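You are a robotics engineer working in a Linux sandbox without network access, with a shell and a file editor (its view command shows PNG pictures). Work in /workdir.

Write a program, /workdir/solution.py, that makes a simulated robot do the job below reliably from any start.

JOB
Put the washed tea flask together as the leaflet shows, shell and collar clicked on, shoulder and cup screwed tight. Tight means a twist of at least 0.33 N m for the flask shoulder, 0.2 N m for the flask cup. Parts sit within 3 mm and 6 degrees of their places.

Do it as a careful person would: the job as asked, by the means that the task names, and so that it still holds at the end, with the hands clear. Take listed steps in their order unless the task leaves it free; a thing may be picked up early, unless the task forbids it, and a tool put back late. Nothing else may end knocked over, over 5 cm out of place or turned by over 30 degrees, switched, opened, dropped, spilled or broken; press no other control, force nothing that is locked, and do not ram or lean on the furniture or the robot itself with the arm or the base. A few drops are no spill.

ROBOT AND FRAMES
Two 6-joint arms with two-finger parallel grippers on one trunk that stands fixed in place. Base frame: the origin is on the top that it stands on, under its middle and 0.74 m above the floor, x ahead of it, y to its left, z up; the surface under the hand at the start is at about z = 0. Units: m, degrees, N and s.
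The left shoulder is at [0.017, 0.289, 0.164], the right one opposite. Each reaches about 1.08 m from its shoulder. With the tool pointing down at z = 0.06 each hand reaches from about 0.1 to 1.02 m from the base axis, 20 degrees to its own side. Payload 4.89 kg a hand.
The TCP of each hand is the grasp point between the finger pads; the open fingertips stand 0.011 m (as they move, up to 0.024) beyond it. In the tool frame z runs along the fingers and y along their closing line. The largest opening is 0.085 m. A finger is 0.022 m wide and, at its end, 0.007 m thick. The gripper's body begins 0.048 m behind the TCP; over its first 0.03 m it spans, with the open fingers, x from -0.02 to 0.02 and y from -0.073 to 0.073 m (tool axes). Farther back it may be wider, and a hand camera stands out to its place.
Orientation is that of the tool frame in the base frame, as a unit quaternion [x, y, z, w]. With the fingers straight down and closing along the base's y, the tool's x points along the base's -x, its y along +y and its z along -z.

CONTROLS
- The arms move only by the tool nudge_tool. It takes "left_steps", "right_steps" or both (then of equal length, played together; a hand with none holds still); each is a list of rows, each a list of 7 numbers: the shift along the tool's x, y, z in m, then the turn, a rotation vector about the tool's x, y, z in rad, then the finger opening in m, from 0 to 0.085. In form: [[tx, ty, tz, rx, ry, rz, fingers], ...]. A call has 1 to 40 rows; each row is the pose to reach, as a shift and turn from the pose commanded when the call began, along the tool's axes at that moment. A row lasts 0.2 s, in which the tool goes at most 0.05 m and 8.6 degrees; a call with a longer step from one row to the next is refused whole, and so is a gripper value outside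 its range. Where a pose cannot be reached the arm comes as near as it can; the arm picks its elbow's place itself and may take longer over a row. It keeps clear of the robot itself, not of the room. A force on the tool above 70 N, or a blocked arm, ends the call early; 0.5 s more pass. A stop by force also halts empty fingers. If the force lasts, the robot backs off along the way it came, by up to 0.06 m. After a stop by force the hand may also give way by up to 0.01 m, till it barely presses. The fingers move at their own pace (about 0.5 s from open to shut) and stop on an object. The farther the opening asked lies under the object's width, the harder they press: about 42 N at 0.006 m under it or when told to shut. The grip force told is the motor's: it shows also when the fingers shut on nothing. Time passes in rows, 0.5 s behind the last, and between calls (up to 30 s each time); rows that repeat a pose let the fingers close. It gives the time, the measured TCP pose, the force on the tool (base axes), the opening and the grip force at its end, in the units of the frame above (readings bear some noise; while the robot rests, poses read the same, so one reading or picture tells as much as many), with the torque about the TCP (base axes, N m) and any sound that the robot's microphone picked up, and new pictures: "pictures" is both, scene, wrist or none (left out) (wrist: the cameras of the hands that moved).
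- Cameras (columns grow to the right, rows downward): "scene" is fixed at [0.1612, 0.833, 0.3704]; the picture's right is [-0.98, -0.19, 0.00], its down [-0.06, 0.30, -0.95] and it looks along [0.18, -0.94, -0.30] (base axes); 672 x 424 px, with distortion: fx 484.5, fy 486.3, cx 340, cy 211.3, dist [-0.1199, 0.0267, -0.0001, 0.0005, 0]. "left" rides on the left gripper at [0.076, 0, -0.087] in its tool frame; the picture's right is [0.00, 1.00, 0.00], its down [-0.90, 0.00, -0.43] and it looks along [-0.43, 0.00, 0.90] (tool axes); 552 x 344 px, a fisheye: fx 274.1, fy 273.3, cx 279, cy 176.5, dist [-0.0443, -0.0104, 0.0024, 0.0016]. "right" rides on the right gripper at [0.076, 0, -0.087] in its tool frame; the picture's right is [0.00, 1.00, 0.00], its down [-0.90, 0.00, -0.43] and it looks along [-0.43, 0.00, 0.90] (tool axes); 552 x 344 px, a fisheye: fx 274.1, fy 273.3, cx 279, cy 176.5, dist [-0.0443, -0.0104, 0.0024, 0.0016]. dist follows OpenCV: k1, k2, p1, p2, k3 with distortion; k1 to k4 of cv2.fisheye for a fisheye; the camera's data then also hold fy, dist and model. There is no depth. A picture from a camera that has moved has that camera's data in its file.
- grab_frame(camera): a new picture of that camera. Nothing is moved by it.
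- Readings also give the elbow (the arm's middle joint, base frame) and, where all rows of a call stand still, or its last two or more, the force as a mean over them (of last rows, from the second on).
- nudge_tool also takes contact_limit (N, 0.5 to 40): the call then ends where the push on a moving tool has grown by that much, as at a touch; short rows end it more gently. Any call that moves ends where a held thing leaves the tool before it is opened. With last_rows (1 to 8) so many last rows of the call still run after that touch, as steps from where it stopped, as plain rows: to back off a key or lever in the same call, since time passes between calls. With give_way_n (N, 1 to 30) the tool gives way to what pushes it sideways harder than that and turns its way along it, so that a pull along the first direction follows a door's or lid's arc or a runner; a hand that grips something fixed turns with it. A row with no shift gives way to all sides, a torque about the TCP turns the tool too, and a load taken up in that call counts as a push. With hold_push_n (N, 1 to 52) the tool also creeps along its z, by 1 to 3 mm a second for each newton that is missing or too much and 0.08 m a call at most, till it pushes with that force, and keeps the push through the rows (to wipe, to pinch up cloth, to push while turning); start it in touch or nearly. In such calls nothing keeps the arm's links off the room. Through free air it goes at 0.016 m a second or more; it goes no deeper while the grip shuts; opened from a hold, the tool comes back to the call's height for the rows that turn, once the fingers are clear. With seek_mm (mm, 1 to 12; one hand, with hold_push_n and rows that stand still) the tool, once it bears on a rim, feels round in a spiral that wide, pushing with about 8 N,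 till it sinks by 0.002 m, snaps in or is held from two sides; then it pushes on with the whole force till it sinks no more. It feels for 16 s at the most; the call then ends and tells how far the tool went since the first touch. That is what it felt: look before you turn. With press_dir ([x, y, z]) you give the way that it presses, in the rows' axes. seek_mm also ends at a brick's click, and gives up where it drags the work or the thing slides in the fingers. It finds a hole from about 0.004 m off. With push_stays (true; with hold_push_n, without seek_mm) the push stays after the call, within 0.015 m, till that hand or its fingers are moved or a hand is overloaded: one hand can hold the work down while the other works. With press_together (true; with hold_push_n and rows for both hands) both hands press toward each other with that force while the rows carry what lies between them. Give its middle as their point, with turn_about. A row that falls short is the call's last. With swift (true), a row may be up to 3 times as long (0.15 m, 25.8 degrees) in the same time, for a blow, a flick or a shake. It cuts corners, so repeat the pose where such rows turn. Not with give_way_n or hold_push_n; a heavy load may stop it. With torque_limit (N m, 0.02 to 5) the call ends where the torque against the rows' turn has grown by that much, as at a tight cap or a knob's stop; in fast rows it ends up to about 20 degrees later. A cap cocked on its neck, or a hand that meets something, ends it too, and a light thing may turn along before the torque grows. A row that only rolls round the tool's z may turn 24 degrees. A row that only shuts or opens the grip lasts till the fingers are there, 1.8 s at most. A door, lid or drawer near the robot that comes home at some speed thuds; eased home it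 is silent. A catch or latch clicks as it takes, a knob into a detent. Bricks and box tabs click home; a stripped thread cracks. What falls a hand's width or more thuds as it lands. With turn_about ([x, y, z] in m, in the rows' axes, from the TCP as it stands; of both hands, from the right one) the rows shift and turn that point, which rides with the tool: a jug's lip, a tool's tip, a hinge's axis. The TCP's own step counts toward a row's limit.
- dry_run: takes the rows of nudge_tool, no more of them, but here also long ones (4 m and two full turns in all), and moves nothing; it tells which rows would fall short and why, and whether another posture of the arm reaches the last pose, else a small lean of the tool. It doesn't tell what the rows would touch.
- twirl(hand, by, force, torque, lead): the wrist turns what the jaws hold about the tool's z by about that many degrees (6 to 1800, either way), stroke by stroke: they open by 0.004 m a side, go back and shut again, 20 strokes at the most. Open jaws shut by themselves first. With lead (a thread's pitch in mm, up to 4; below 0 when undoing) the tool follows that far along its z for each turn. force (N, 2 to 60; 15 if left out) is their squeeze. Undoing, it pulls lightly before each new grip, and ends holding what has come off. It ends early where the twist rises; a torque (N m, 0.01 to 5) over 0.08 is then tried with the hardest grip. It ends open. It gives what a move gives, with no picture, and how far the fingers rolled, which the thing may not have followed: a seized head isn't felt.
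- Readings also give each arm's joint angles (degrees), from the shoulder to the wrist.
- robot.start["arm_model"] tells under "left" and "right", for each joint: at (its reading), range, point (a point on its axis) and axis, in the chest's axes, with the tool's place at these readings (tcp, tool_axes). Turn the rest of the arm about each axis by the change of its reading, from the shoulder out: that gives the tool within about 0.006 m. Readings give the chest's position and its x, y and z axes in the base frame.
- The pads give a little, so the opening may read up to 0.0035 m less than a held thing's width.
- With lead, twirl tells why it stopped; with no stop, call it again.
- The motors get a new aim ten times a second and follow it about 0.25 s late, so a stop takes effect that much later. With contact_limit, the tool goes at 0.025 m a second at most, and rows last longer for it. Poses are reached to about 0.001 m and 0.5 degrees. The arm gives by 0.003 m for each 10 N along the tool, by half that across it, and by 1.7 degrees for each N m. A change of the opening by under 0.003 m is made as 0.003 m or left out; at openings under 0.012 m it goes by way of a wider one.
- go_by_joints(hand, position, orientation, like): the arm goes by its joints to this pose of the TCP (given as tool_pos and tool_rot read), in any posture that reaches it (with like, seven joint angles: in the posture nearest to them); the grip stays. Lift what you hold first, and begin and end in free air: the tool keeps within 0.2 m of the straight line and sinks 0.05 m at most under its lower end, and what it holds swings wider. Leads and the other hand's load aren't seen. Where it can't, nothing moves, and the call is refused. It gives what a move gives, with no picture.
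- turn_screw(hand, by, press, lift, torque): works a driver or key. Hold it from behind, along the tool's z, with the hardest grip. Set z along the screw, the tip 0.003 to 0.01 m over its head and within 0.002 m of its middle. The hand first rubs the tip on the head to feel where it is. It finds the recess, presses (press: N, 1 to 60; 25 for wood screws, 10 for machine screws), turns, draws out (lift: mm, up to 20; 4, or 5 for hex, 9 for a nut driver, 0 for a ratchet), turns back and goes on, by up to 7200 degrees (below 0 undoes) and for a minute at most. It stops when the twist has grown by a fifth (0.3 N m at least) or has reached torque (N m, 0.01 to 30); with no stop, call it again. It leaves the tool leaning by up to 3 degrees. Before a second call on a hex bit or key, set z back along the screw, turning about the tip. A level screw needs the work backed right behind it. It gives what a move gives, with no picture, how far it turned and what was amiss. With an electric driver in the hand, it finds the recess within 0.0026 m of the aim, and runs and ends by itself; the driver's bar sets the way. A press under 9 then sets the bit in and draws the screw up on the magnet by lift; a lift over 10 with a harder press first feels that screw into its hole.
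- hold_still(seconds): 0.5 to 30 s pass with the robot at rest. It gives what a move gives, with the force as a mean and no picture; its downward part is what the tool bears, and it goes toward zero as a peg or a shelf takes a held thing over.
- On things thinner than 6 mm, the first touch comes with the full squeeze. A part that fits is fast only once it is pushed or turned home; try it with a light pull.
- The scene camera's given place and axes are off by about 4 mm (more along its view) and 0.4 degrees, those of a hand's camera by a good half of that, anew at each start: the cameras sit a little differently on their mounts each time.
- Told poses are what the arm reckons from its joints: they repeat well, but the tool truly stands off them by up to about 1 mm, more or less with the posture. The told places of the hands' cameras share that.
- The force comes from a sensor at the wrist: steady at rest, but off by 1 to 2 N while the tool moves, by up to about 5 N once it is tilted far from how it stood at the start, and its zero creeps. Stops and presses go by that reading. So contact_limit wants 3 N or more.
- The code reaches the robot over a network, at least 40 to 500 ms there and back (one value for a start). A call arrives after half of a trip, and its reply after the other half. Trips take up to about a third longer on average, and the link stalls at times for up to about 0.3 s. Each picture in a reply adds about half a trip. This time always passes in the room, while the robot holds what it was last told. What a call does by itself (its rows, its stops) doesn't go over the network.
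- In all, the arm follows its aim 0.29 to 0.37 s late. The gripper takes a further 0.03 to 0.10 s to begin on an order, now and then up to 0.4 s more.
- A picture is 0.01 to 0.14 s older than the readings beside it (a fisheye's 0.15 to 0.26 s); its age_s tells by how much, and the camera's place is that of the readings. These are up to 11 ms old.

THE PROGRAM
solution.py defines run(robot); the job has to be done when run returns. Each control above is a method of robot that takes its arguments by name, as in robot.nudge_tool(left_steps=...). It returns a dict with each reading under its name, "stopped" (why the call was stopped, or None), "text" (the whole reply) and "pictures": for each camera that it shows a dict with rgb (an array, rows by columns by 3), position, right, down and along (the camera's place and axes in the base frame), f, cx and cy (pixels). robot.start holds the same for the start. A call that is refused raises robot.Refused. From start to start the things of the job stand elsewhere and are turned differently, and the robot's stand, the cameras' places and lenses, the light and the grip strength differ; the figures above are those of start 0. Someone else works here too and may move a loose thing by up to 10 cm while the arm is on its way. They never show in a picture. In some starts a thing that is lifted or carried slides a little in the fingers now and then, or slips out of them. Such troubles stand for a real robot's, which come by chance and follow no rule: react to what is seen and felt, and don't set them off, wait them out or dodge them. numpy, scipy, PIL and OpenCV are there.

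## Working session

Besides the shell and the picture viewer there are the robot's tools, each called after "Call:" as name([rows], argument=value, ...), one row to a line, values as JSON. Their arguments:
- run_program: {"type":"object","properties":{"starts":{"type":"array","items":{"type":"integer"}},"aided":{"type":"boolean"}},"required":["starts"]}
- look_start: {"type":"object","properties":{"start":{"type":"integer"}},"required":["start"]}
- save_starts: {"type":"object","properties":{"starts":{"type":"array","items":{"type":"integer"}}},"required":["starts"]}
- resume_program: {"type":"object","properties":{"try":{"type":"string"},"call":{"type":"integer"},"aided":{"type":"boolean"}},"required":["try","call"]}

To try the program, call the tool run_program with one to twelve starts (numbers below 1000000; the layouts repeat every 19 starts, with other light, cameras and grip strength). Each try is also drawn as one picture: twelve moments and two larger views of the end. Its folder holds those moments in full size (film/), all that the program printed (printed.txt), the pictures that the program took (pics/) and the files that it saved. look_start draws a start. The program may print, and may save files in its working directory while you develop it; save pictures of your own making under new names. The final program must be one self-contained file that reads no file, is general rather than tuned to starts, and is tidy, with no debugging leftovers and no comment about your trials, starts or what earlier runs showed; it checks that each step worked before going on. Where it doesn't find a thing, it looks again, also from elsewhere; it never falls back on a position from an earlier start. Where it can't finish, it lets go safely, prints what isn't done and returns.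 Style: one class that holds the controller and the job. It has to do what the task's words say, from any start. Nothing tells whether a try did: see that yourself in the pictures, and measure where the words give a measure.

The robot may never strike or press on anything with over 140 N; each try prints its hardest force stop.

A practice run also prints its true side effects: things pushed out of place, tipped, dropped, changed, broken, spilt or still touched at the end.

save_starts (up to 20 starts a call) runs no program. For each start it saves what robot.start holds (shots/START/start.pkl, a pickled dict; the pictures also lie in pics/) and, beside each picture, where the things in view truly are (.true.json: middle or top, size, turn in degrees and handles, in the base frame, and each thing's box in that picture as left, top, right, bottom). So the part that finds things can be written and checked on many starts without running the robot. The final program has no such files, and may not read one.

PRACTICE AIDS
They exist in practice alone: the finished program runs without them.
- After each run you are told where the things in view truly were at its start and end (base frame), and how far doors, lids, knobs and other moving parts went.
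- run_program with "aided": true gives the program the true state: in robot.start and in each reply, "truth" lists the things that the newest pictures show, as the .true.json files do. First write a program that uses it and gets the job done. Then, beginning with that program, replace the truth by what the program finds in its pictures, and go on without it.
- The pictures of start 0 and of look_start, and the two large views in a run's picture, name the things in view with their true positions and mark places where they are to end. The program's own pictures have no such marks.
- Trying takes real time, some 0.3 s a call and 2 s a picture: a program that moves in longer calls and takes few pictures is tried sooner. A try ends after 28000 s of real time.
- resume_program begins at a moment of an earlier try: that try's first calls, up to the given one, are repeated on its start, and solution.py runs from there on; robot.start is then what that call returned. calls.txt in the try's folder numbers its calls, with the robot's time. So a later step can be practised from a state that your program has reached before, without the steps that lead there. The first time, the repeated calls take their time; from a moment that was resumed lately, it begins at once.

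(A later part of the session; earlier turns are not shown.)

```bash
cd /workdir && cat mk.sh && wc -l src/*.py dev/*.py && sed -n 1,330p src/main.py
```

```text
#!/bin/sh
# build a practice solution: main + logging wrapper (+ optional experiment)
cd /workdir; cat src/main.py src/aid.py "$@" > solution.py; python -m py_compile solution.py
    93 src/aid.py
    84 src/aid1.py
   957 src/main.py
   814 src/main_v1.py
   489 src/mech1.py
   205 src/vis1.py
    33 dev/cal1.py
    37 dev/cal2.py
    31 dev/cam.py
     9 dev/camtool.py
    12 dev/camtool2.py
    48 dev/det1.py
    23 dev/det2.py
   384 dev/e1.py
    13 dev/ed.py
    13 dev/ex1.py
    24 dev/ex10.py
    35 dev/ex11.py
    16 dev/ex12.py
    13 dev/ex13.py
    19 dev/ex14.py
    16 dev/ex15.py
    20 dev/ex16.py
    11 dev/ex17.py
    16 dev/ex2.py
    46 dev/ex3.py
    38 dev/ex4.py
    33 dev/ex5.py
    35 dev/ex6.py
    20 dev/ex7.py
    19 dev/ex8.py
    12 dev/ex9.py
    85 dev/eyes.py
    63 dev/fit.py
    26 dev/geo1.py
    34 dev/hough1.py
    23 dev/inhand1.py
    19 dev/lay.py
   106 dev/lib.py
    16 dev/loc1.py
    13 dev/mover1.py
    20 dev/over.py
    12 dev/pair1.py
    27 dev/prof.py
    47 dev/refine1.py
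    12 dev/show.py
    10 dev/slide1.py
    43 dev/slide2.py
    42 dev/slide3.py
     7 dev/x1.py
     9 dev/xbase.py
  4232 total
import cv2
import numpy as np
from scipy.spatial.transform import Rotation

MM = 0.001
UP = np.array([0.0, 0.0, 1.0])
ARM_AXES = {"left": np.array([0.06, 0.42]), "right": np.array([0.06, -0.42])}
PARKING = {"left": np.array([0.40, 0.36, 0.36]), "right": np.array([0.40, -0.36, 0.36])}
FINGERS_DOWN = Rotation.from_euler("y", 180, degrees=True)
CAMERA = np.array([0.076, 0.0, -0.087])
MAX_SWING = 145.0
STIFFNESS = 2300.0
TRAY = 0.004
LOST = "left the tool"
LEVEL = [0.004, 0.004, 0, 0, 0, 0]

PARTS = {
    "foot": dict(radius=54, height=19, seat=0),
    "pad": dict(radius=28, height=20, seat=10, entry=20, rest=14,
                width=56, squeeze=8, depth=13, press=(46, 4)),
    "shell": dict(radius=46.5, height=135, seat=10, entry=20, rest=10,
                  wall=44.7, width=4, depth=22, press=(85, 30), clicks=True),
    "liner": dict(radius=37, height=185, seat=19, entry=145, rest=19,
                  width=32, depth=20, press=(22, 4)),
    "seal": dict(radius=22.5, height=12, seat=177, entry=204, rest=197,
                 wall=17.2, width=9.5, squeeze=7, depth=5, press=(36, 12)),
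    "shoulder": dict(radius=51, height=69, seat=135, entry=204, rest=143,
                     width=54, depth=22, press=(30, 4), twist=0.48, push=28),
    "collar": dict(radius=26, height=16, seat=193, entry=204, rest=195,
                   width=52, depth=8, press=(46, 30), clicks=True),
    "strainer": dict(radius=16, height=62, seat=162, entry=209, rest=162,
                     width=31.5, depth=10, press=(22, 6)),
    "cork": dict(radius=16.5, height=31, seat=207, entry=224, rest=207,
                 width=32.5, depth=9, press=(16, 10)),
    "cup": dict(radius=30.5, height=69, seat=178, entry=238, rest=184,
                width=60.5, depth=33, press=(20, 4), twist=0.28, push=18),
}

LOOKS = {
    "shoulder": dict(rims=[(-16.5, 69), (51.3, 16), (20.4, 69), (26.8, 58)], face=(42, 28), warm=False),
    "pad": dict(rims=[(28, 20), (-8.5, 9), (27.7, 0)], face=(26, 20), warm=True),
    "shell": dict(rims=[(-43.9, 135), (46.7, 134), (46.5, 0)], face=(45.2, 135), warm=True),
    "seal": dict(rims=[(22.5, 12), (-16.2, 12)], face=(19.3, 12), warm=False),
    "foot": dict(rims=[(53.9, 7.7), (-40.4, 15), (53.3, 0)], face=(47, 8), warm=False),
    "cup": dict(rims=[(27.7, 66.5), (26, 69), (30.1, 0)], face=(15, 69), warm=True),
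    "cork": dict(rims=[(16.4, 31)], face=(9, 31), warm=True),
    "collar": dict(rims=[(-23.5, 15.5), (26, 16), (24.8, 0), (-21.4, 1.3)], face=(24.5, 14), warm=False),
    "liner": dict(rims=[(-12.6, 185), (15.7, 185), (36.4, 135), (22, 158)], face=(29, 146), warm=False),
    "strainer": dict(rims=[(15.8, 62), (-13.1, 62)], face=(14.5, 62), warm=False),
}

STAGES = {
    "foot": LOOKS["foot"],
    "pad": LOOKS["foot"],
    "shell": dict(rims=[(-43.9, 145), (46.7, 144)], face=(45.2, 145), warm=True),
    "liner": dict(rims=[(-12.6, 204), (15.7, 204), (36.4, 154), (22, 177)], face=(29, 165), warm=False),
    "seal": dict(rims=[(-43.9, 145), (46.7, 144)], face=(45.2, 145), warm=True),
    "shoulder": dict(rims=[(51.3, 151), (-16.3, 204), (26.8, 193)], face=(42, 163), warm=False),
    "collar": dict(rims=[(51.3, 151), (26, 209), (-16.3, 204)], face=(42, 163), warm=False),
    "strainer": dict(rims=[(51.3, 151), (26, 209), (-13.1, 224), (15.8, 224)], face=(42, 163), warm=False),
    "cork": dict(rims=[(51.3, 151), (26, 209), (16.4, 238)], face=(9, 238), warm=True),
    "cup": dict(rims=[(51.3, 151), (27.7, 244.5), (26, 247)], face=(15, 247), warm=True),
}


class FlaskJob:
    def __init__(self, robot):
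        self.robot = robot
        self.state = robot.start
        self.opening = {hand: 0.085 for hand in PARKING}
        self.mounts = {hand: np.zeros(6) for hand in PARKING}
        self.doubts = {hand: np.diag([0.0025, 0.0025, 0.003, 0.005, 0.005, 0.005]) ** 2 for hand in PARKING}
        self.places = {}
        self.built = ["foot"]
        self.handle = 0.0
        self.held = None
        self.hand = "left"
        self.clicked = False

    # ---- arms

    @staticmethod
    def downward(yaw, lean=0.0):
        return Rotation.from_euler("ZY", [yaw, lean], degrees=True) * FINGERS_DOWN

    @staticmethod
    def fingertip(opening):
        return np.sqrt(0.0567 ** 2 - (opening / 2 - 0.0055) ** 2) - 0.032

    @staticmethod
    def wrap(angle):
        return (angle + 180.0) % 360.0 - 180.0

    @staticmethod
    def heading(hand, position):
        x, y = position[:2] - ARM_AXES[hand]
        aside = np.arcsin(min(0.133 / np.hypot(x, y), 0.9))
        return np.degrees(np.arctan2(y, x) + (aside if hand == "left" else -aside))

    def yaw(self, hand, position, rotation):
        across = rotation.apply([0, 1, 0])
        heading = self.heading(hand, position)
        return heading + self.wrap(np.degrees(np.arctan2(-across[0], across[1])) - heading)

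    def pose(self, hand):
        return (np.array(self.state[hand + "_tool_pos"], float),
                Rotation.from_quat(self.state[hand + "_tool_rot"]))

    def push(self, hand):
        return self.state.get(hand + "_mean force", self.state[hand + "_ft_force"])[2]

    def rows(self, hand, poses):
        position, rotation = self.pose(hand)
        back = rotation.inv()
        return [[*back.apply(p - position), *(back * r).as_rotvec(), self.opening[hand]]
                for p, r in poses]

    def holds(self, hand):
        return self.held is not None and self.held["hand"] == hand

    def nudge(self, hand, rows, **limits):
        """Plays rows, listens for a click and notices a lost part. Returns why it stopped early, if it did."""
        self.state = self.robot.nudge_tool(**{hand + "_steps": [list(map(float, r)) for r in rows]}, **limits)
        self.clicked |= any(line.startswith("heard") and ("snap" in line or "click" in line)
                            for line in self.state["text"].splitlines())
        stopped = self.state["stopped"] or ""
        if self.holds(hand) and (LOST in stopped or self.state[hand + "_grip_force"] < 1.0
                                 or self.state[hand + "_grip_width"] < self.held["width"] - 0.003):
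            name, self.held = self.held["name"], None
            raise RuntimeError(f"the {name} slipped out of the fingers")
        return stopped

    def follow(self, hand, corners, step=0.035, **limits):
        """Goes straight from corner to corner. Returns why it stopped early, if it did."""
        poses = []
        p0, r0 = self.pose(hand)
        for p1, r1 in corners:
            turn = (r0.inv() * r1).as_rotvec()
            count = int(np.ceil(max(np.linalg.norm(p1 - p0) / step, np.linalg.norm(turn) / 0.14)))
            poses += [(p0 + t * (p1 - p0), r0 * Rotation.from_rotvec(t * turn))
                      for t in np.linspace(0, 1, count + 1)[1:]]
            poses.append((p1, r1))
            p0, r0 = p1, r1
        for first in range(0, len(poses), 40):
            stopped = self.nudge(hand, self.rows(hand, poses[first:first + 40]), **limits)
            if stopped:
                return stopped
        return ""

    def shift(self, hand, by, **options):
        position, rotation = self.pose(hand)
        return self.follow(hand, [(position + by, rotation)], **options)

    def grip(self, hand, opening):
        self.opening[hand] = opening
        self.nudge(hand, [[0, 0, 0, 0, 0, 0, opening]] * 2)
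        return self.state[hand + "_grip_width"]

    def release(self, hand, opening):
        """Opens the fingers. A wide grip is eased first, so that they don't kick the part aside."""
        width = self.state[hand + "_grip_width"]
        if width > 0.02:
            self.grip(hand, width - 0.0015)
        self.grip(hand, opening)

    def outline(self, hand, rotation, opening=None):
        """Points on the underside of the hand and of what it holds, from the TCP in base axes."""
        opening = self.opening[hand] if opening is None else opening
        half, tip = opening / 2, self.fingertip(opening)
        points = [[x, side * y, z] for side in (-1, 1) for x, y, z in (
            (0.011, half + 0.006, tip), (-0.011, half + 0.006, tip), (0.0, half + 0.022, -0.012),
            (0.02, 0.073, -0.04), (-0.02, 0.073, -0.04), (0.0, 0.03, -0.04), (-0.04, 0.025, -0.07),
            (0.05, 0.04, -0.065), (0.05, 0.0, -0.065), (0.1, 0.04, -0.065), (0.1, 0.0, -0.065))]
        if self.holds(hand):
            name = self.held["name"]
            rim = self.circle(np.linspace(0, 2 * np.pi, 12, endpoint=False)) * self.extent(name)
            points += [self.held["bottom"], *(self.held["bottom"] + self.held["axes"].apply(rim))]
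        return rotation.apply(points)

    @staticmethod
    def circle(angles):
        return np.stack([np.cos(angles), np.sin(angles), 0 * angles], -1)

    @staticmethod
    def extent(name):
        return 0.09 if name == "shell" else PARTS[name]["radius"] * MM

    def bodies(self, skip=()):
        """Upright cylinders (x, y, radius, top) round everything that stands on the counter."""
        things = []
        for name, place in self.places.items():
            for part in [] if name in skip else self.built if name == "foot" else [name]:
                top = PARTS[part]["height"] + (PARTS[part]["rest"] if name != part else 0)
                things.append([*place[:2], PARTS[part]["radius"] * MM, place[2] + top * MM])
        return np.array(things).reshape(-1, 4)

    def obstacles(self, skip=()):
        """The bodies and the shell's handle, which may point anywhere once the flask has been twisted."""
        things = list(self.bodies(skip))
        jug = "foot" if "shell" in self.built else "shell"
        if jug in self.places and jug not in skip:
            for angle in range(0, 360, 30) if "shoulder" in self.built else [self.handle]:
                x, y, z = self.places[jug] + 0.07 * self.circle(np.radians(angle))
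                things.append([x, y, 0.025, z + 0.11])
        return np.array(things).reshape(-1, 4)

    def gaps(self, position, outline, skip=()):
        things = self.obstacles(skip)
        aside = np.linalg.norm((position + outline)[:, None, :2] - things[:, :2], axis=2) - things[:, 2]
        return aside, things[:, 3] - outline[:, 2:]

    def floor(self, hand, position, rotation, margin=0.025):
        """The lowest height of the TCP at which the hand clears everything there."""
        outline = self.outline(hand, rotation)
        aside, heights = self.gaps(position, outline)
        return margin + heights[aside < margin].max(initial=0.015 - outline[:, 2].min())

    def route(self, hand, position, rotation):
        """Corners of the way to a pose: up, across as high as the things there ask for, down."""
        p0, r0 = self.pose(hand)
        swing = self.yaw(hand, position, rotation) - self.yaw(hand, p0, r0)
        tilt = (r0.inv() * Rotation.from_euler("z", -swing, degrees=True) * rotation).as_rotvec()
        line = [(p0 + t * (position - p0),
                 Rotation.from_euler("z", t * swing, degrees=True) * r0 * Rotation.from_rotvec(t * tilt))
                for t in np.linspace(0, 1, 25)]
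        top = max(p0[2], position[2], *(self.floor(hand, p, r) for p, r in line))
        across = line[::12] if abs(swing) > 150 else line[::24]
        return [(np.array([*p[:2], top]), r) for p, r in across] + [(position, rotation)]

    def reaches(self, hand, position, rotation):
        rows = self.rows(hand, self.route(hand, position, rotation))
        return "fall short" not in self.robot.dry_run(**{hand + "_steps": rows})["text"]

    def travel(self, hand, position, rotation):
        for _ in range(2):
            stopped = self.follow(hand, self.route(hand, position, rotation), 0.025 if self.holds(hand) else 0.04)
            if LOST not in stopped:
                break
        if stopped or np.linalg.norm(self.pose(hand)[0] - position) > 0.01:
            raise RuntimeError(f"the {hand} hand did not get where it should")

    def settle(self, hand, position, rotation):
        for _ in range(3):
            now, turned = self.pose(hand)
            if np.linalg.norm(now - position) < 0.0003 and (turned.inv() * rotation).magnitude() < 0.003:
                return
            self.follow(hand, [(position, rotation)])

    def park(self, hand):
        if np.linalg.norm(self.pose(hand)[0] - PARKING[hand]) > 0.02:
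            self.travel(hand, PARKING[hand], self.downward(0))

    def feel_down(self, hand, height, slack=0.002, step=0.002):
        """Lowers the TCP to a height and returns whether it met something.

        A touch more than the slack above that height counts only if it comes twice at the same spot.
        """
        last = np.inf
        for _ in range(4):
            if not self.shift(hand, (height - self.pose(hand)[0][2]) * UP, step=step, contact_limit=4.0):
                return False
            now = self.pose(hand)[0][2]
            if now < height + slack or now > last - 0.001:
                break
            last = now
        return True

    def reach_round(self, hand, name, height):
        """Lowers the open fingers round a part."""
        if self.feel_down(hand, height, step=0.003) and self.pose(hand)[0][2] > height + 0.002:
            raise RuntimeError(f"the fingers met something above the {name}")

    def close_on(self, hand, name, width, squeeze=None):
        """Grips a part, fully or by so much, and opens again if the width is not that of the part."""
        opening = self.opening[hand]
        found = self.grip(hand, width - squeeze if squeeze else 0.0)
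        if not width - (squeeze or 0.0) - 0.003 < found < width + 0.003 or self.state[hand + "_grip_force"] < 1.5:
            self.release(hand, opening)
            raise RuntimeError(f"the fingers closed to {found:.3f} m, which is not the {name}")
        return found

    def bear_down(self, hand, force, rows=10):
        self.nudge(hand, [[0, 0, 0, 0, 0, 0, self.opening[hand]]] * rows, hold_push_n=force)

    def unload(self, hand, idle):
        for _ in range(3):
            load = self.push(hand) - idle
            if load < 2.0:
                return
            self.shift(hand, load / STIFFNESS * UP)

    # ---- picking up and setting down

    def grip_pose(self, name, place, rotation, wall):
        part = PARTS[name]
        width = part["width"] * MM if wall or "wall" not in part else 2 * part["radius"] * MM
        tips = place + (part["height"] - part["depth"]) * MM * UP
        return tips + rotation.apply([0, wall * MM, -self.fingertip(width)])

    def choose_grip(self, hand, name, wall, opening, leans):
        """The reachable grip with the most room round the hand, leaning only where it must."""
        place = self.places[name]
        outward = np.degrees(np.arctan2(*(place[:2] - ARM_AXES[hand])[::-1]))
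        for lean in leans:
            choices = []
            for side in ((-1, 1) if wall else (0,)):
                for yaw in outward + (np.arange(-30, 31, 15) if lean else np.arange(-105, 106, 15)):
                    rotation = self.downward(yaw, lean)
                    position = self.grip_pose(name, place, rotation, side * wall)
                    aside, heights = self.gaps(position, self.outline(hand, rotation, opening), [name])
                    room = aside[heights > position[2] - 0.015].min(initial=0.04)
                    cost = abs(yaw - (outward if lean else 0)) / 10000 - room
                    if name == "shell":
                        cost += self.handle_cost(hand, yaw)
                    choices.append((cost, side, position, rotation))
            for _, side, position, rotation in sorted(choices, key=lambda c: c[0])[:3]:
                if self.reaches(hand, position - 0.003 * UP, rotation):
                    return rotation, side * wall
        return None

    def handle_cost(self, hand, yaw):
        swing = self.wrap(yaw + 180 - self.handle - self.heading(hand, self.places["foot"]))
        return max(abs(swing) - 100, 0) / 1000

    def pick(self, hand, name, rotation, wall, opening):
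        part = PARTS[name]
        place = self.places[name]
        position = self.grip_pose(name, place, rotation, wall)
        above = position + (part["depth"] * MM + 0.012) * UP
        self.grip(hand, opening)
```

```bash
cd /workdir && cat src/aid.py dev/xbase.py dev/x1.py dev/sum.sh dev/ed.py
```

```text
import pickle, sys, time
T0 = time.time()
class Aided(FlaskJob):
    truth = {}
    n = 0
    calls = 0
    limit = 1100
    def resume(s, folder, call):
        s.__dict__.update(pickle.load(open(f'/workdir/runs/{folder}/state_{call}.pkl', 'rb')))
        s.n = 100; return s
    log = None
    def note(s, text, loud=False):
        if s.log is None: s.log = open('log.txt', 'w')
        s.log.write(f"[{s.state['time_s']}] {text}\n"); s.log.flush()
        if loud or text.startswith(('TROUBLE', 'MOVED', 'SLID', 'DONE')): print(f"[{s.state['time_s']}] {text}"[:200])
    def nudge(s, hand, rows, **limits):
        try:
            return super().nudge(hand, rows, **limits)
        finally:
            stopped = s.state['stopped']
            heard = [l for l in s.state['text'].splitlines() if l.startswith('heard') or 'out of reach' in l]
            if heard or (stopped and 'as much as was asked' not in stopped):
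                s.note(f"   {hand} {heard} {stopped and stopped[:70]} at {s.state[hand+'_tool_pos']} w {s.state[hand+'_grip_width']} gf {s.state[hand+'_grip_force']}")
    def __init__(s, robot):
        super().__init__(robot)
        outer = s
        class Tap:
            def __getattr__(t, k):
                f = getattr(robot, k)
                if not callable(f) or k == "Refused": return f
                def g(**a):
                    outer.calls += 1
                    if outer.calls > outer.limit or time.time() - T0 > 2400: raise SystemExit('WATCHDOG')
                    outer.rep = f(**a); return outer.rep
                return g
        s.robot = Tap()
    def look(s, hand):
        pic = super().look(hand)
        tag = sys._getframe(1).f_code.co_name + '_' + str(sys._getframe(1).f_locals.get('name', s.held['name'] if s.held else ''))
        tr = s.rep.get('truth', [])
        for t in tr:
            k = t['name'].split()[-1]
            if k in PARTS and k in s.truth and k not in s.built and k in s.places and np.linalg.norm(np.subtract(t['centre'], s.truth[k]['centre'])) > 0.003 or k == 'foot' and k in s.truth and np.linalg.norm(np.subtract(t['centre'], s.truth[k]['centre'])) > 0.003:
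                s.note(f"MOVED {k} {s.truth[k]['centre']} -> {t['centre']} tilt {t['tilt']} ({tag})")
            s.truth[k] = t
        s.n += 1
        d = dict(s.rep['pictures'][hand]); d['truth'] = tr; d['cam'] = hand; d['tag'] = tag; d['time'] = s.state['time_s']
        d['pos'] = s.state[hand+'_tool_pos']; d['rot'] = s.state[hand+'_tool_rot']; d['w'] = s.state[hand+'_grip_width']
        d['built'] = list(s.built); d['held'] = s.held and dict(s.held, axes=s.held['axes'].as_quat(), picture=None)
        d['places'] = dict(s.places); d['mount'] = s.mounts[hand]; d['doubt'] = s.doubts[hand]; d['load'] = pic['load']
        d['rgb'] = cv2.imencode('.png', pic['rgb'])[1]
        pickle.dump(d, open(f'shot_{s.n:03d}_{tag}.pkl', 'wb'))
        s.note(f"shot {s.n} {tag}")
        return pic
    def true(s, n):
        t = s.truth[n]; c = np.array([*t['centre'][:2], t['foot_top_z'][0]])
        if n == 'shell':
            c = c - 0.021 * s.circle(np.radians(t['yaw']))
        return c
    def survey(s, names):
        super().survey(names)
        if s.truth:
            s.note('survey errors ' + ' '.join(f"{n} {np.round((s.places[n]-s.true(n))/MM,1)}" for n in names) + f" handle {s.wrap(s.handle - s.truth['shell']['yaw']):.0f}")
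    def locate(s, hand, name, *a):
        super().locate(hand, name, *a)
        if s.truth:
            s.note(f"locate error {hand} {name} {np.round((s.places[name]-s.true(name))/MM,1)} mount {np.round(s.mounts[hand]*1e3,1)}")
    def report_held(s):
        if s.truth:
            hand = s.held['hand']; n = s.held['name']; p, r = s.pose(hand)
            b = r.inv().apply(s.true(n) - p)
            s.note(f"held {n} true-believed {np.round((b-s.held['bottom'])*1e3,1)} tilt {s.truth[n]['tilt']} w {s.state[hand+'_grip_width']} gf {s.state[hand+'_grip_force']}")
    def see_grip(s, hand, w):
        super().see_grip(hand, w); s.report_held()
    def see_slide(s, picture):
        super().see_slide(picture); s.report_held()
        d = np.linalg.norm(s.held['bottom'] - s.held['gripped'])
        if d > 0.002: s.note(f"SLID {s.held['name']} {d*1e3:.1f}")
    def start_afresh(s):
        s.look(s.hand)
        if s.truth: s.note('TRUTH ' + ' '.join(f"{n} {t['centre']} tilt {t['tilt']}" for n, t in s.truth.items() if n == list(PARTS)[len(s.built)]), True)
        s.note(f"afresh call {s.calls}"); s.keep()
        super().start_afresh()
    def keep(s):
        pickle.dump({k: v for k, v in s.__dict__.items() if k not in ('robot', 'log', 'rep')} | {'truth': s.truth}, open(f'state_{s.calls}.pkl', 'wb'))
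    def fit_part(s, name):
        s.note(f"===== {name} call {s.calls}"); s.keep()
        super().fit_part(name)

def run(robot):
    Aided(robot).run()


def begin(robot, folder, call, h, names=('foot','cup')):
    s = Aided(robot).resume(folder, call); s.state = robot.start
    s.opening[h] = 0.0; s.note = lambda *a: None
    def tell(tag):
        s.look(h); t = s.truth
        print(tag, 'tcp', s.state[h+'_tool_pos'], 'w', s.state[h+'_grip_width'], s.state[h+'_grip_force'], 'F', s.state[h+'_ft_force'], *[(t[n]['centre'], t[n]['tilt']) for n in names])
    return s, tell
def run(robot):
    h = 'left'; s, tell = begin(robot, '033_start124', 42, h, ('foot','pad'))
    s.opening[h] = 0.048
    tell('start')
    for w in (0.0485, 0.076):
        s.grip(h, w); tell(w)
    s.shift(h, 0.028 * UP, step=0.01); tell('up')
#!/bin/sh
# one line per part and run
for d in "$@"; do echo "== $d"; awk '
/=====/ {if (l) print l; l=$1" "$3"("$5"):"; next}
/ stops /{l=l" "$4; next}
/ pressed with/{l=l" | press "$5"N "$7"mm "$NF; next}
/ ran: /{l=l" ran"$5"@"$7; next}
/ twist /{l=l" "$4; next}
/TROUBLE|SLID|MOVED|blocked|thud|crack|70 N/{s=$0; l=l" !!"substr(s,1,90)}
END{print l}' $d/log.txt | cut -c1-260; done
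class Ed:
    def __init__(s,p='/workdir/src/main.py'): s.p=p; s.t=open(p).read()
    def rep(s,a,b,n=1):
        assert s.t.count(a)>=1,('missing',a)
        assert n==0 or s.t.count(a)==n,(a,s.t.count(a))
        s.t=s.t.replace(a,b)
    def method(s,name,text):
        i=s.t.index(f'    def {name}(')
        if s.t[:i].endswith('    @staticmethod\n'): i-=len('    @staticmethod\n')
        import re
        m=re.compile(r'\n\n(    def |    @|    # ----|\ndef )').search(s.t,s.t.index(f'    def {name}('))
        s.t=s.t[:i]+(text.strip('\n')+s.t[m.start():] if text else s.t[m.start()+2:])
    def save(s): open(s.p,'w').write(s.t)
```

```bash
cd /workdir && sed -n 330,660p src/main.py
```

```text
        self.grip(hand, opening)
        self.travel(hand, above + 0.01 * UP, rotation)
        self.settle(hand, above, rotation)
        if self.offset(self.look(hand), name) > 0.002:
            raise RuntimeError(f"the {name} is no longer where it was")
        self.reach_round(hand, name, position[2])
        if "squeeze" in part and not wall:
            width = self.close_on(hand, name, 2 * part["radius"] * MM, part["squeeze"] * MM)
        else:
            width = self.close_on(hand, name, part["width"] * MM)
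        position, rotation = self.pose(hand)
        bottom = rotation.inv().apply(place - position)
        bottom[1] = -wall * MM
        self.held = dict(hand=hand, name=name, bottom=bottom, axes=rotation.inv(),
                         opening=opening, width=width, origin=self.places.pop(name))
        self.see_grip(hand, wall != 0)
        if self.shift(hand, 0.02 * UP, step=0.008):
            raise RuntimeError(f"the {name} did not come up with the hand")

    def carry_pose(self, bottom, spin):
        """The pose of the TCP that stands the held part upright at a place, turned about its axis."""
        axes = self.held["axes"]
        rotation = Rotation.from_euler("z", spin, degrees=True) * axes.inv()
        return bottom - rotation.apply(self.held["bottom"]), rotation

    def held_place(self, hand):
        position, rotation = self.pose(hand)
        return position + rotation.apply(self.held["bottom"])

    def held_height(self, hand):
        return self.held_place(hand)[2] - self.places["foot"][2]

    def let_go(self, hand, idle):
        self.unload(hand, idle)
        held, self.held = self.held, None
        self.release(hand, held["opening"])
        self.shift(hand, (PARTS[held["name"]]["depth"] * MM + 0.015) * UP, step=0.01)

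    def set_down(self, hand, spot):
        position, rotation = self.carry_pose(spot, 0)
        self.travel(hand, position + 0.02 * UP, rotation)
        idle = self.push(hand)
        self.feel_down(hand, position[2] - 0.005, 0.008)
        self.places[self.held["name"]] = np.array([*self.held_place(hand)[:2], spot[2]])
        self.let_go(hand, idle)

    def fetch(self, hand, name):
        part = PARTS[name]
        wall = part.get("wall", 0)
        opening = 0.02 if wall else min(part["width"] * MM + 0.02, 0.085)
        upright_only = name == "seal"
        grip = self.choose_grip(hand, name, wall, opening, (0,) if upright_only else (0, 10, 20, 30))
        if grip is None and upright_only:
            self.bring_out(hand, name)
            self.locate(hand, name)
            grip = self.choose_grip(hand, name, wall, opening, (0,))
        if grip is None:
            raise RuntimeError(f"the {name} is out of reach")
        self.pick(hand, name, *grip, opening)

    def bring_out(self, hand, name):
        """Moves a part that stands too near the arm's own base to a free spot farther out."""
        place = self.places[name]
        opening = min(2 * PARTS[name]["radius"] * MM + 0.02, 0.085)
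        grip = self.choose_grip(hand, name, 0, opening, (10, 20, 30))
        spots = place + np.array([[x, y, 0] for x in np.arange(0, 0.16, 0.01) for y in np.arange(-0.12, 0.13, 0.01)])
        things = self.obstacles([name])
        room = (np.linalg.norm(spots[:, None, :2] - things[:, :2], axis=2) - things[:, 2]).min(1)
        merit = np.minimum(room, 0.07) - 0.2 * np.linalg.norm(spots - place, axis=1)
        merit[np.linalg.norm(spots[:, :2] - ARM_AXES[hand], axis=1) < 0.29] = -1
        if grip is None:
            raise RuntimeError(f"the {name} is out of reach")
        self.pick(hand, name, *grip, opening)
        self.set_down(hand, spots[np.argmax(merit)])

    def choose_spin(self, hand, name, target):
        if name == "shell":
            return 180 - self.handle
        position, rotation = self.carry_pose(target, 0)
        return -self.yaw(hand, position, rotation)

    def line_up(self, hand, name, spin):
        """Brings the held part over the flask, with a last look at both."""
        for _ in range(3):
            yaw = self.yaw(hand, *self.carry_pose(self.places["foot"], spin))
            self.travel(hand, *self.view_pose(hand, "foot", yaw))
            if self.offset(self.look(hand), "foot") > 0.0015:
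                self.locate(hand, "foot")
            entry = self.places["foot"] + PARTS[name]["entry"] * MM * UP
            self.travel(hand, *self.carry_pose(entry + 0.018 * UP, spin))
            picture = self.look(hand)
            self.see_slide(picture)
            if name != "pad" or self.offset(picture, "foot") < 0.003:
                self.settle(hand, *self.carry_pose(entry + 0.006 * UP, spin))
                return
        raise RuntimeError("the flask is no longer where it was")

    def set_in(self, hand, name):
        """Lowers the held part onto the flask till it rests where it should, and lets go."""
        spin = self.choose_spin(hand, name, self.places["foot"])
        self.line_up(hand, name, spin)
        idle = self.push(hand)
        rest = PARTS[name]["rest"] * MM
        shifts = [np.zeros(3), *(0.0012 * self.circle(np.arange(6) * np.pi / 3)),
                  *(0.0025 * self.circle(np.arange(8) * np.pi / 4))]
        for shift in shifts:
            if shift.any():
                height = self.held_height(hand)
                self.unload(hand, idle)
                self.shift(hand, 0.003 * UP)
                self.settle(hand, *self.carry_pose(self.places["foot"] + shift + (height + 0.003) * UP, spin))
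            home = self.pose(hand)[0][2] - self.held_height(hand) + rest
            if self.held_height(hand) < rest + 0.03 or not self.feel_down(hand, home + 0.012, step=0.004):
                if not self.feel_down(hand, home - 0.007, 0.01):
                    raise RuntimeError(f"the {name} finds nothing to rest on")
            self.note(f"{name} stops {1000 * (self.held_height(hand) - rest):.1f} mm over its rest, off {np.round((self.held_place(hand) - self.places['foot'])[:2] / MM, 1)}")
            if self.held_height(hand) > rest + 0.003:
                self.see_slide(self.look(hand))
            if self.held_height(hand) < rest + 0.003:
                self.let_go(hand, idle)
                return
        raise RuntimeError(f"the {name} does not go in")

    def press_home(self, hand, name):
        """Presses on the top of a part with the fingertips and checks that it is down on its seat."""
        part = PARTS[name]
        opening, force = part["press"][0] * MM, part["press"][1]
        rotation = self.downward(self.yaw(hand, *self.pose(hand)))
        top = self.places["foot"] + ((part["seat"] + part["height"]) * MM + self.fingertip(opening)) * UP
        loose = (part["rest"] - part["seat"]) * MM
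        self.grip(hand, opening)
        self.follow(hand, [(top + (loose + 0.015) * UP, rotation)])
        self.settle(hand, top + (loose + 0.012) * UP, rotation)
        idle = self.push(hand)
        touched = self.feel_down(hand, top[2] - 0.005, 0.007 + (0 if "twist" in part else loose))
        if touched and force > 4:
            self.bear_down(hand, force + idle)
        if touched and part.get("clicks") and not self.clicked:
            self.bear_down(hand, 45)
        height = self.pose(hand)[0][2] - top[2]
        self.note(f"{name} pressed with {self.push(hand):.1f} N, {1000 * height:.1f} mm over its seat, clicked {self.clicked}")
        self.unload(hand, idle)
        self.shift(hand, (loose + 0.025) * UP, step=0.01)
        if not touched or height > 0.002:
            raise RuntimeError(f"the {name} is not on its seat")

    def turn_stroke(self, hand, name, heading, zero):
        """Turns the gripped part as far as the wrist goes or till it is tight. Returns the twist."""
        part = PARTS[name]
        self.bear_down(hand, 8, 4)
        room = self.yaw(hand, *self.pose(hand)) - heading + MAX_SWING
        rows = [[0, 0, 0, 0, 0, np.radians(angle), 0.0] for angle in np.linspace(0, room, 40)[1:]]
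        stopped = self.nudge(hand, rows + rows[-1:], hold_push_n=8, torque_limit=0.13)
        twist = self.state[hand + "_torque"][2] - zero
        self.note(f"{name} ran: twist {twist:.2f} yaw {self.yaw(hand, *self.pose(hand)) - heading:.1f} z {1000 * self.pose(hand)[0][2]:.1f} {stopped}")
        if LOST in stopped or not stopped and twist < 0.12:
            return 0.0
        self.bear_down(hand, part["push"], 8)
        for _ in range(25):
            if twist >= part["twist"] or self.yaw(hand, *self.pose(hand)) < heading - MAX_SWING - 10:
                break
            angle = np.radians(7 if twist < 0.12 else 3)
            self.nudge(hand, [[0, 0, 0, 0, 0, angle * share, 0.0] for share in (0.5, 1, 1)], hold_push_n=part["push"])
            twist = self.state[hand + "_torque"][2] - zero
            self.note(f"{name} twist {twist:.2f} yaw {self.yaw(hand, *self.pose(hand)) - heading:.1f} at {np.round(1000 * self.pose(hand)[0], 1)} push {self.push(hand):.1f}")
        return twist

    def centre_on(self, hand, name):
        """Measures the flask's place afresh by the part that sits loosely on it."""
        part = PARTS[name]
        self.places[name] = self.places["foot"] + part["rest"] * MM * UP
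        self.locate(hand, name, np.linspace(part["seat"], part["rest"], 3) * MM)
        self.places["foot"][:2] = self.places.pop(name)[:2]

    def screw_on(self, hand, name):
        part = PARTS[name]
        self.centre_on(hand, name)
        heading = self.heading(hand, self.places["foot"])
        opening = part["width"] * MM + 0.014
        start = self.downward(heading + MAX_SWING)
        position = self.grip_pose(name, self.places["foot"] + part["rest"] * MM * UP, start, 0)
        seated = position[2] - (part["rest"] - part["seat"]) * MM
        self.grip(hand, opening)
        self.travel(hand, position + (part["depth"] * MM + 0.015) * UP, start)
        self.reach_round(hand, name, position[2])
        for _ in range(6):
            idle, zero = self.push(hand), self.state[hand + "_torque"][2]
            self.close_on(hand, name, part["width"] * MM)
            twist = self.turn_stroke(hand, name, heading, zero)
            self.unload(hand, idle)
            self.release(hand, opening)
            if twist >= part["twist"]:
                break
            now = self.yaw(hand, *self.pose(hand))
            position[2] = max(position[2] - 0.004 * (heading + MAX_SWING - now) / 360, seated)
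            self.follow(hand, [(position, self.downward(yaw)) for yaw in np.linspace(now, heading + MAX_SWING, 3)[1:]])
        self.shift(hand, (part["depth"] * MM + 0.025) * UP, step=0.01)
        if twist < part["twist"]:
            raise RuntimeError(f"the {name} does not come tight")

    # ---- the job

    def hand_for(self, name):
        return "left" if self.places[name][1] > self.places["foot"][1] else "right"

    def put_on(self, name):
        self.hand = self.hand_for(name)
        self.park("right" if self.hand == "left" else "left")
        self.clicked = False
        self.locate(self.hand, "foot")
        self.locate(self.hand, name)
        self.fetch(self.hand, name)
        self.set_in(self.hand, name)
        self.built.append(name)
        if name == "shell":
            self.handle = 180.0

    def fasten(self, name):
        if "twist" in PARTS[name]:
            self.screw_on(self.hand, name)
        self.press_home(self.hand, name)

    def empty_hands(self):
        if self.held:
            self.set_down(self.held["hand"], self.held["origin"])

    def start_afresh(self):
        self.empty_hands()
        self.survey([name for name in LOOKS if name not in self.built])

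    def back_off(self):
        self.park(self.hand)

    def persist(self, step, name, remedy, tries):
        for left in range(tries - 1, -1, -1):
            try:
                if left < tries - 1:
                    remedy()
                return step(name)
            except (RuntimeError, self.robot.Refused) as trouble:
                self.note(f"TROUBLE {trouble}")
                if not left:
                    raise

    def fit_part(self, name):
        self.persist(self.put_on, name, self.start_afresh, 5)
        self.persist(self.fasten, name, self.back_off, 3)

    def run(self):
        to_do = list(PARTS)[1:]
        try:
            for hand in PARKING:
                self.shift(hand, max(0.36 - self.pose(hand)[0][2], 0.001) * UP)
            self.survey(list(LOOKS))
            while to_do:
                self.fit_part(to_do[0])
                to_do.pop(0)
        except (RuntimeError, self.robot.Refused) as trouble:
            print(f"Stopped because {trouble}. Not fitted: {', '.join(to_do)}.")
        for step in (self.empty_hands, lambda: self.park("left"), lambda: self.park("right")):
            try:
                step()
            except (RuntimeError, self.robot.Refused) as trouble:
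                print(f"While clearing the hands: {trouble}.")
        if not to_do:
            print("The flask is put together.")

    # ---- pictures

    def camera(self, picture):
        """The place and axes of the camera, corrected for how it sits on its mount."""
        mount = self.mounts[picture["hand"]]
        return (picture["position"] + picture["axes"] @ mount[:3],
                picture["axes"] @ Rotation.from_rotvec(mount[3:]).as_matrix())

    @staticmethod
    def lens(picture, rays):
        aside = np.maximum(np.hypot(rays[..., 0], rays[..., 1]), 1e-9)
        angle = np.arctan2(aside, rays[..., 2])
        scale = angle * np.polyval([*picture["dist"][::-1], 1], angle ** 2) / aside
        return rays[..., :2] * scale[..., None] * [picture["f"], picture["fy"]] + [picture["cx"], picture["cy"]]

    def project(self, picture, points):
        eye, axes = self.camera(picture)
        return self.lens(picture, (points - eye) @ axes)

    @staticmethod
    def sample(picture, pixels):
        grid = pixels.astype(np.float32).reshape(len(pixels), -1, 2)
        colours = cv2.remap(picture["image"], grid, None, cv2.INTER_CUBIC, borderMode=cv2.BORDER_REPLICATE)
        return np.maximum(colours, 0).reshape(*pixels.shape[:-1], 3)

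    def in_view(self, picture, points, pixels):
        """Whether points lie in the picture and not behind the fingers."""
        rows, columns = picture["image"].shape[:2]
        seen = np.all((pixels > [30, 4]) & (pixels < [columns - 30, rows - 20]), axis=-1)
        position, rotation = picture["tool"]
        rays = (points - position) @ rotation.as_matrix() - CAMERA
        for x in (0.013, 0.0, -0.013):
            along = (x - CAMERA[0]) / np.minimum(rays[..., 0], -1e-6)
            outside = np.abs(rays[..., 1] * along) - picture["opening"] / 2
            depth = CAMERA[2] + rays[..., 2] * along
            back = self.fingertip(picture["opening"]) + 0.003 - depth
            finger = (back > 0) & (outside > -0.002) & (outside < 0.013 + 0.6 * back)
            seen &= ~((along < 1) & (finger | (depth < -0.035)))
        if picture["load"]:
            bottom, part = picture["load"]
            eye, rays = picture["position"], points - picture["position"]
            for height in bottom[2] + np.linspace(0, part["height"] * MM, 4):
                crossing = eye + rays * (height - eye[2]) / rays[..., 2:]
                seen &= np.linalg.norm((crossing - bottom)[..., :2], axis=-1) > part["radius"] * MM + 0.003
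        return seen

    @staticmethod
    def exposed(rims, points, eye):
        """Whether points on the rims of a part are clear of its higher rims, all in the part's own axes."""
        clear = np.ones(points.shape[:2], bool)
        for radius, height in rims:
            along = (height - points[..., 2]) / (eye[2] - points[..., 2])
            reach = np.linalg.norm(points[..., :2] + along[..., None] * (eye[:2] - points[..., :2]), axis=-1)
            alike = (rims[:, :1] * radius > 0)
            clear &= ~(alike & (along > 1e-6) & (reach * np.sign(radius) < radius + 0.0007))
        return clear

    def edges(self, picture, rims, place, axes, reach):
        """Finds, sector by sector, the edge in the picture within some pixels of each rim."""
        angles = (np.arange(24)[:, None] + np.linspace(-0.4, 0.4, 5)) * np.pi / 12
        own = np.abs(rims[:, 0, None, None, None]) * self.circle(angles) + rims[:, 1, None, None, None] * UP
        points = own @ axes.T + place
        pixels = self.project(picture, points)
        tangents = self.project(picture, points + 1e-4 * self.circle(angles + np.pi / 2) @ axes.T) - pixels
```

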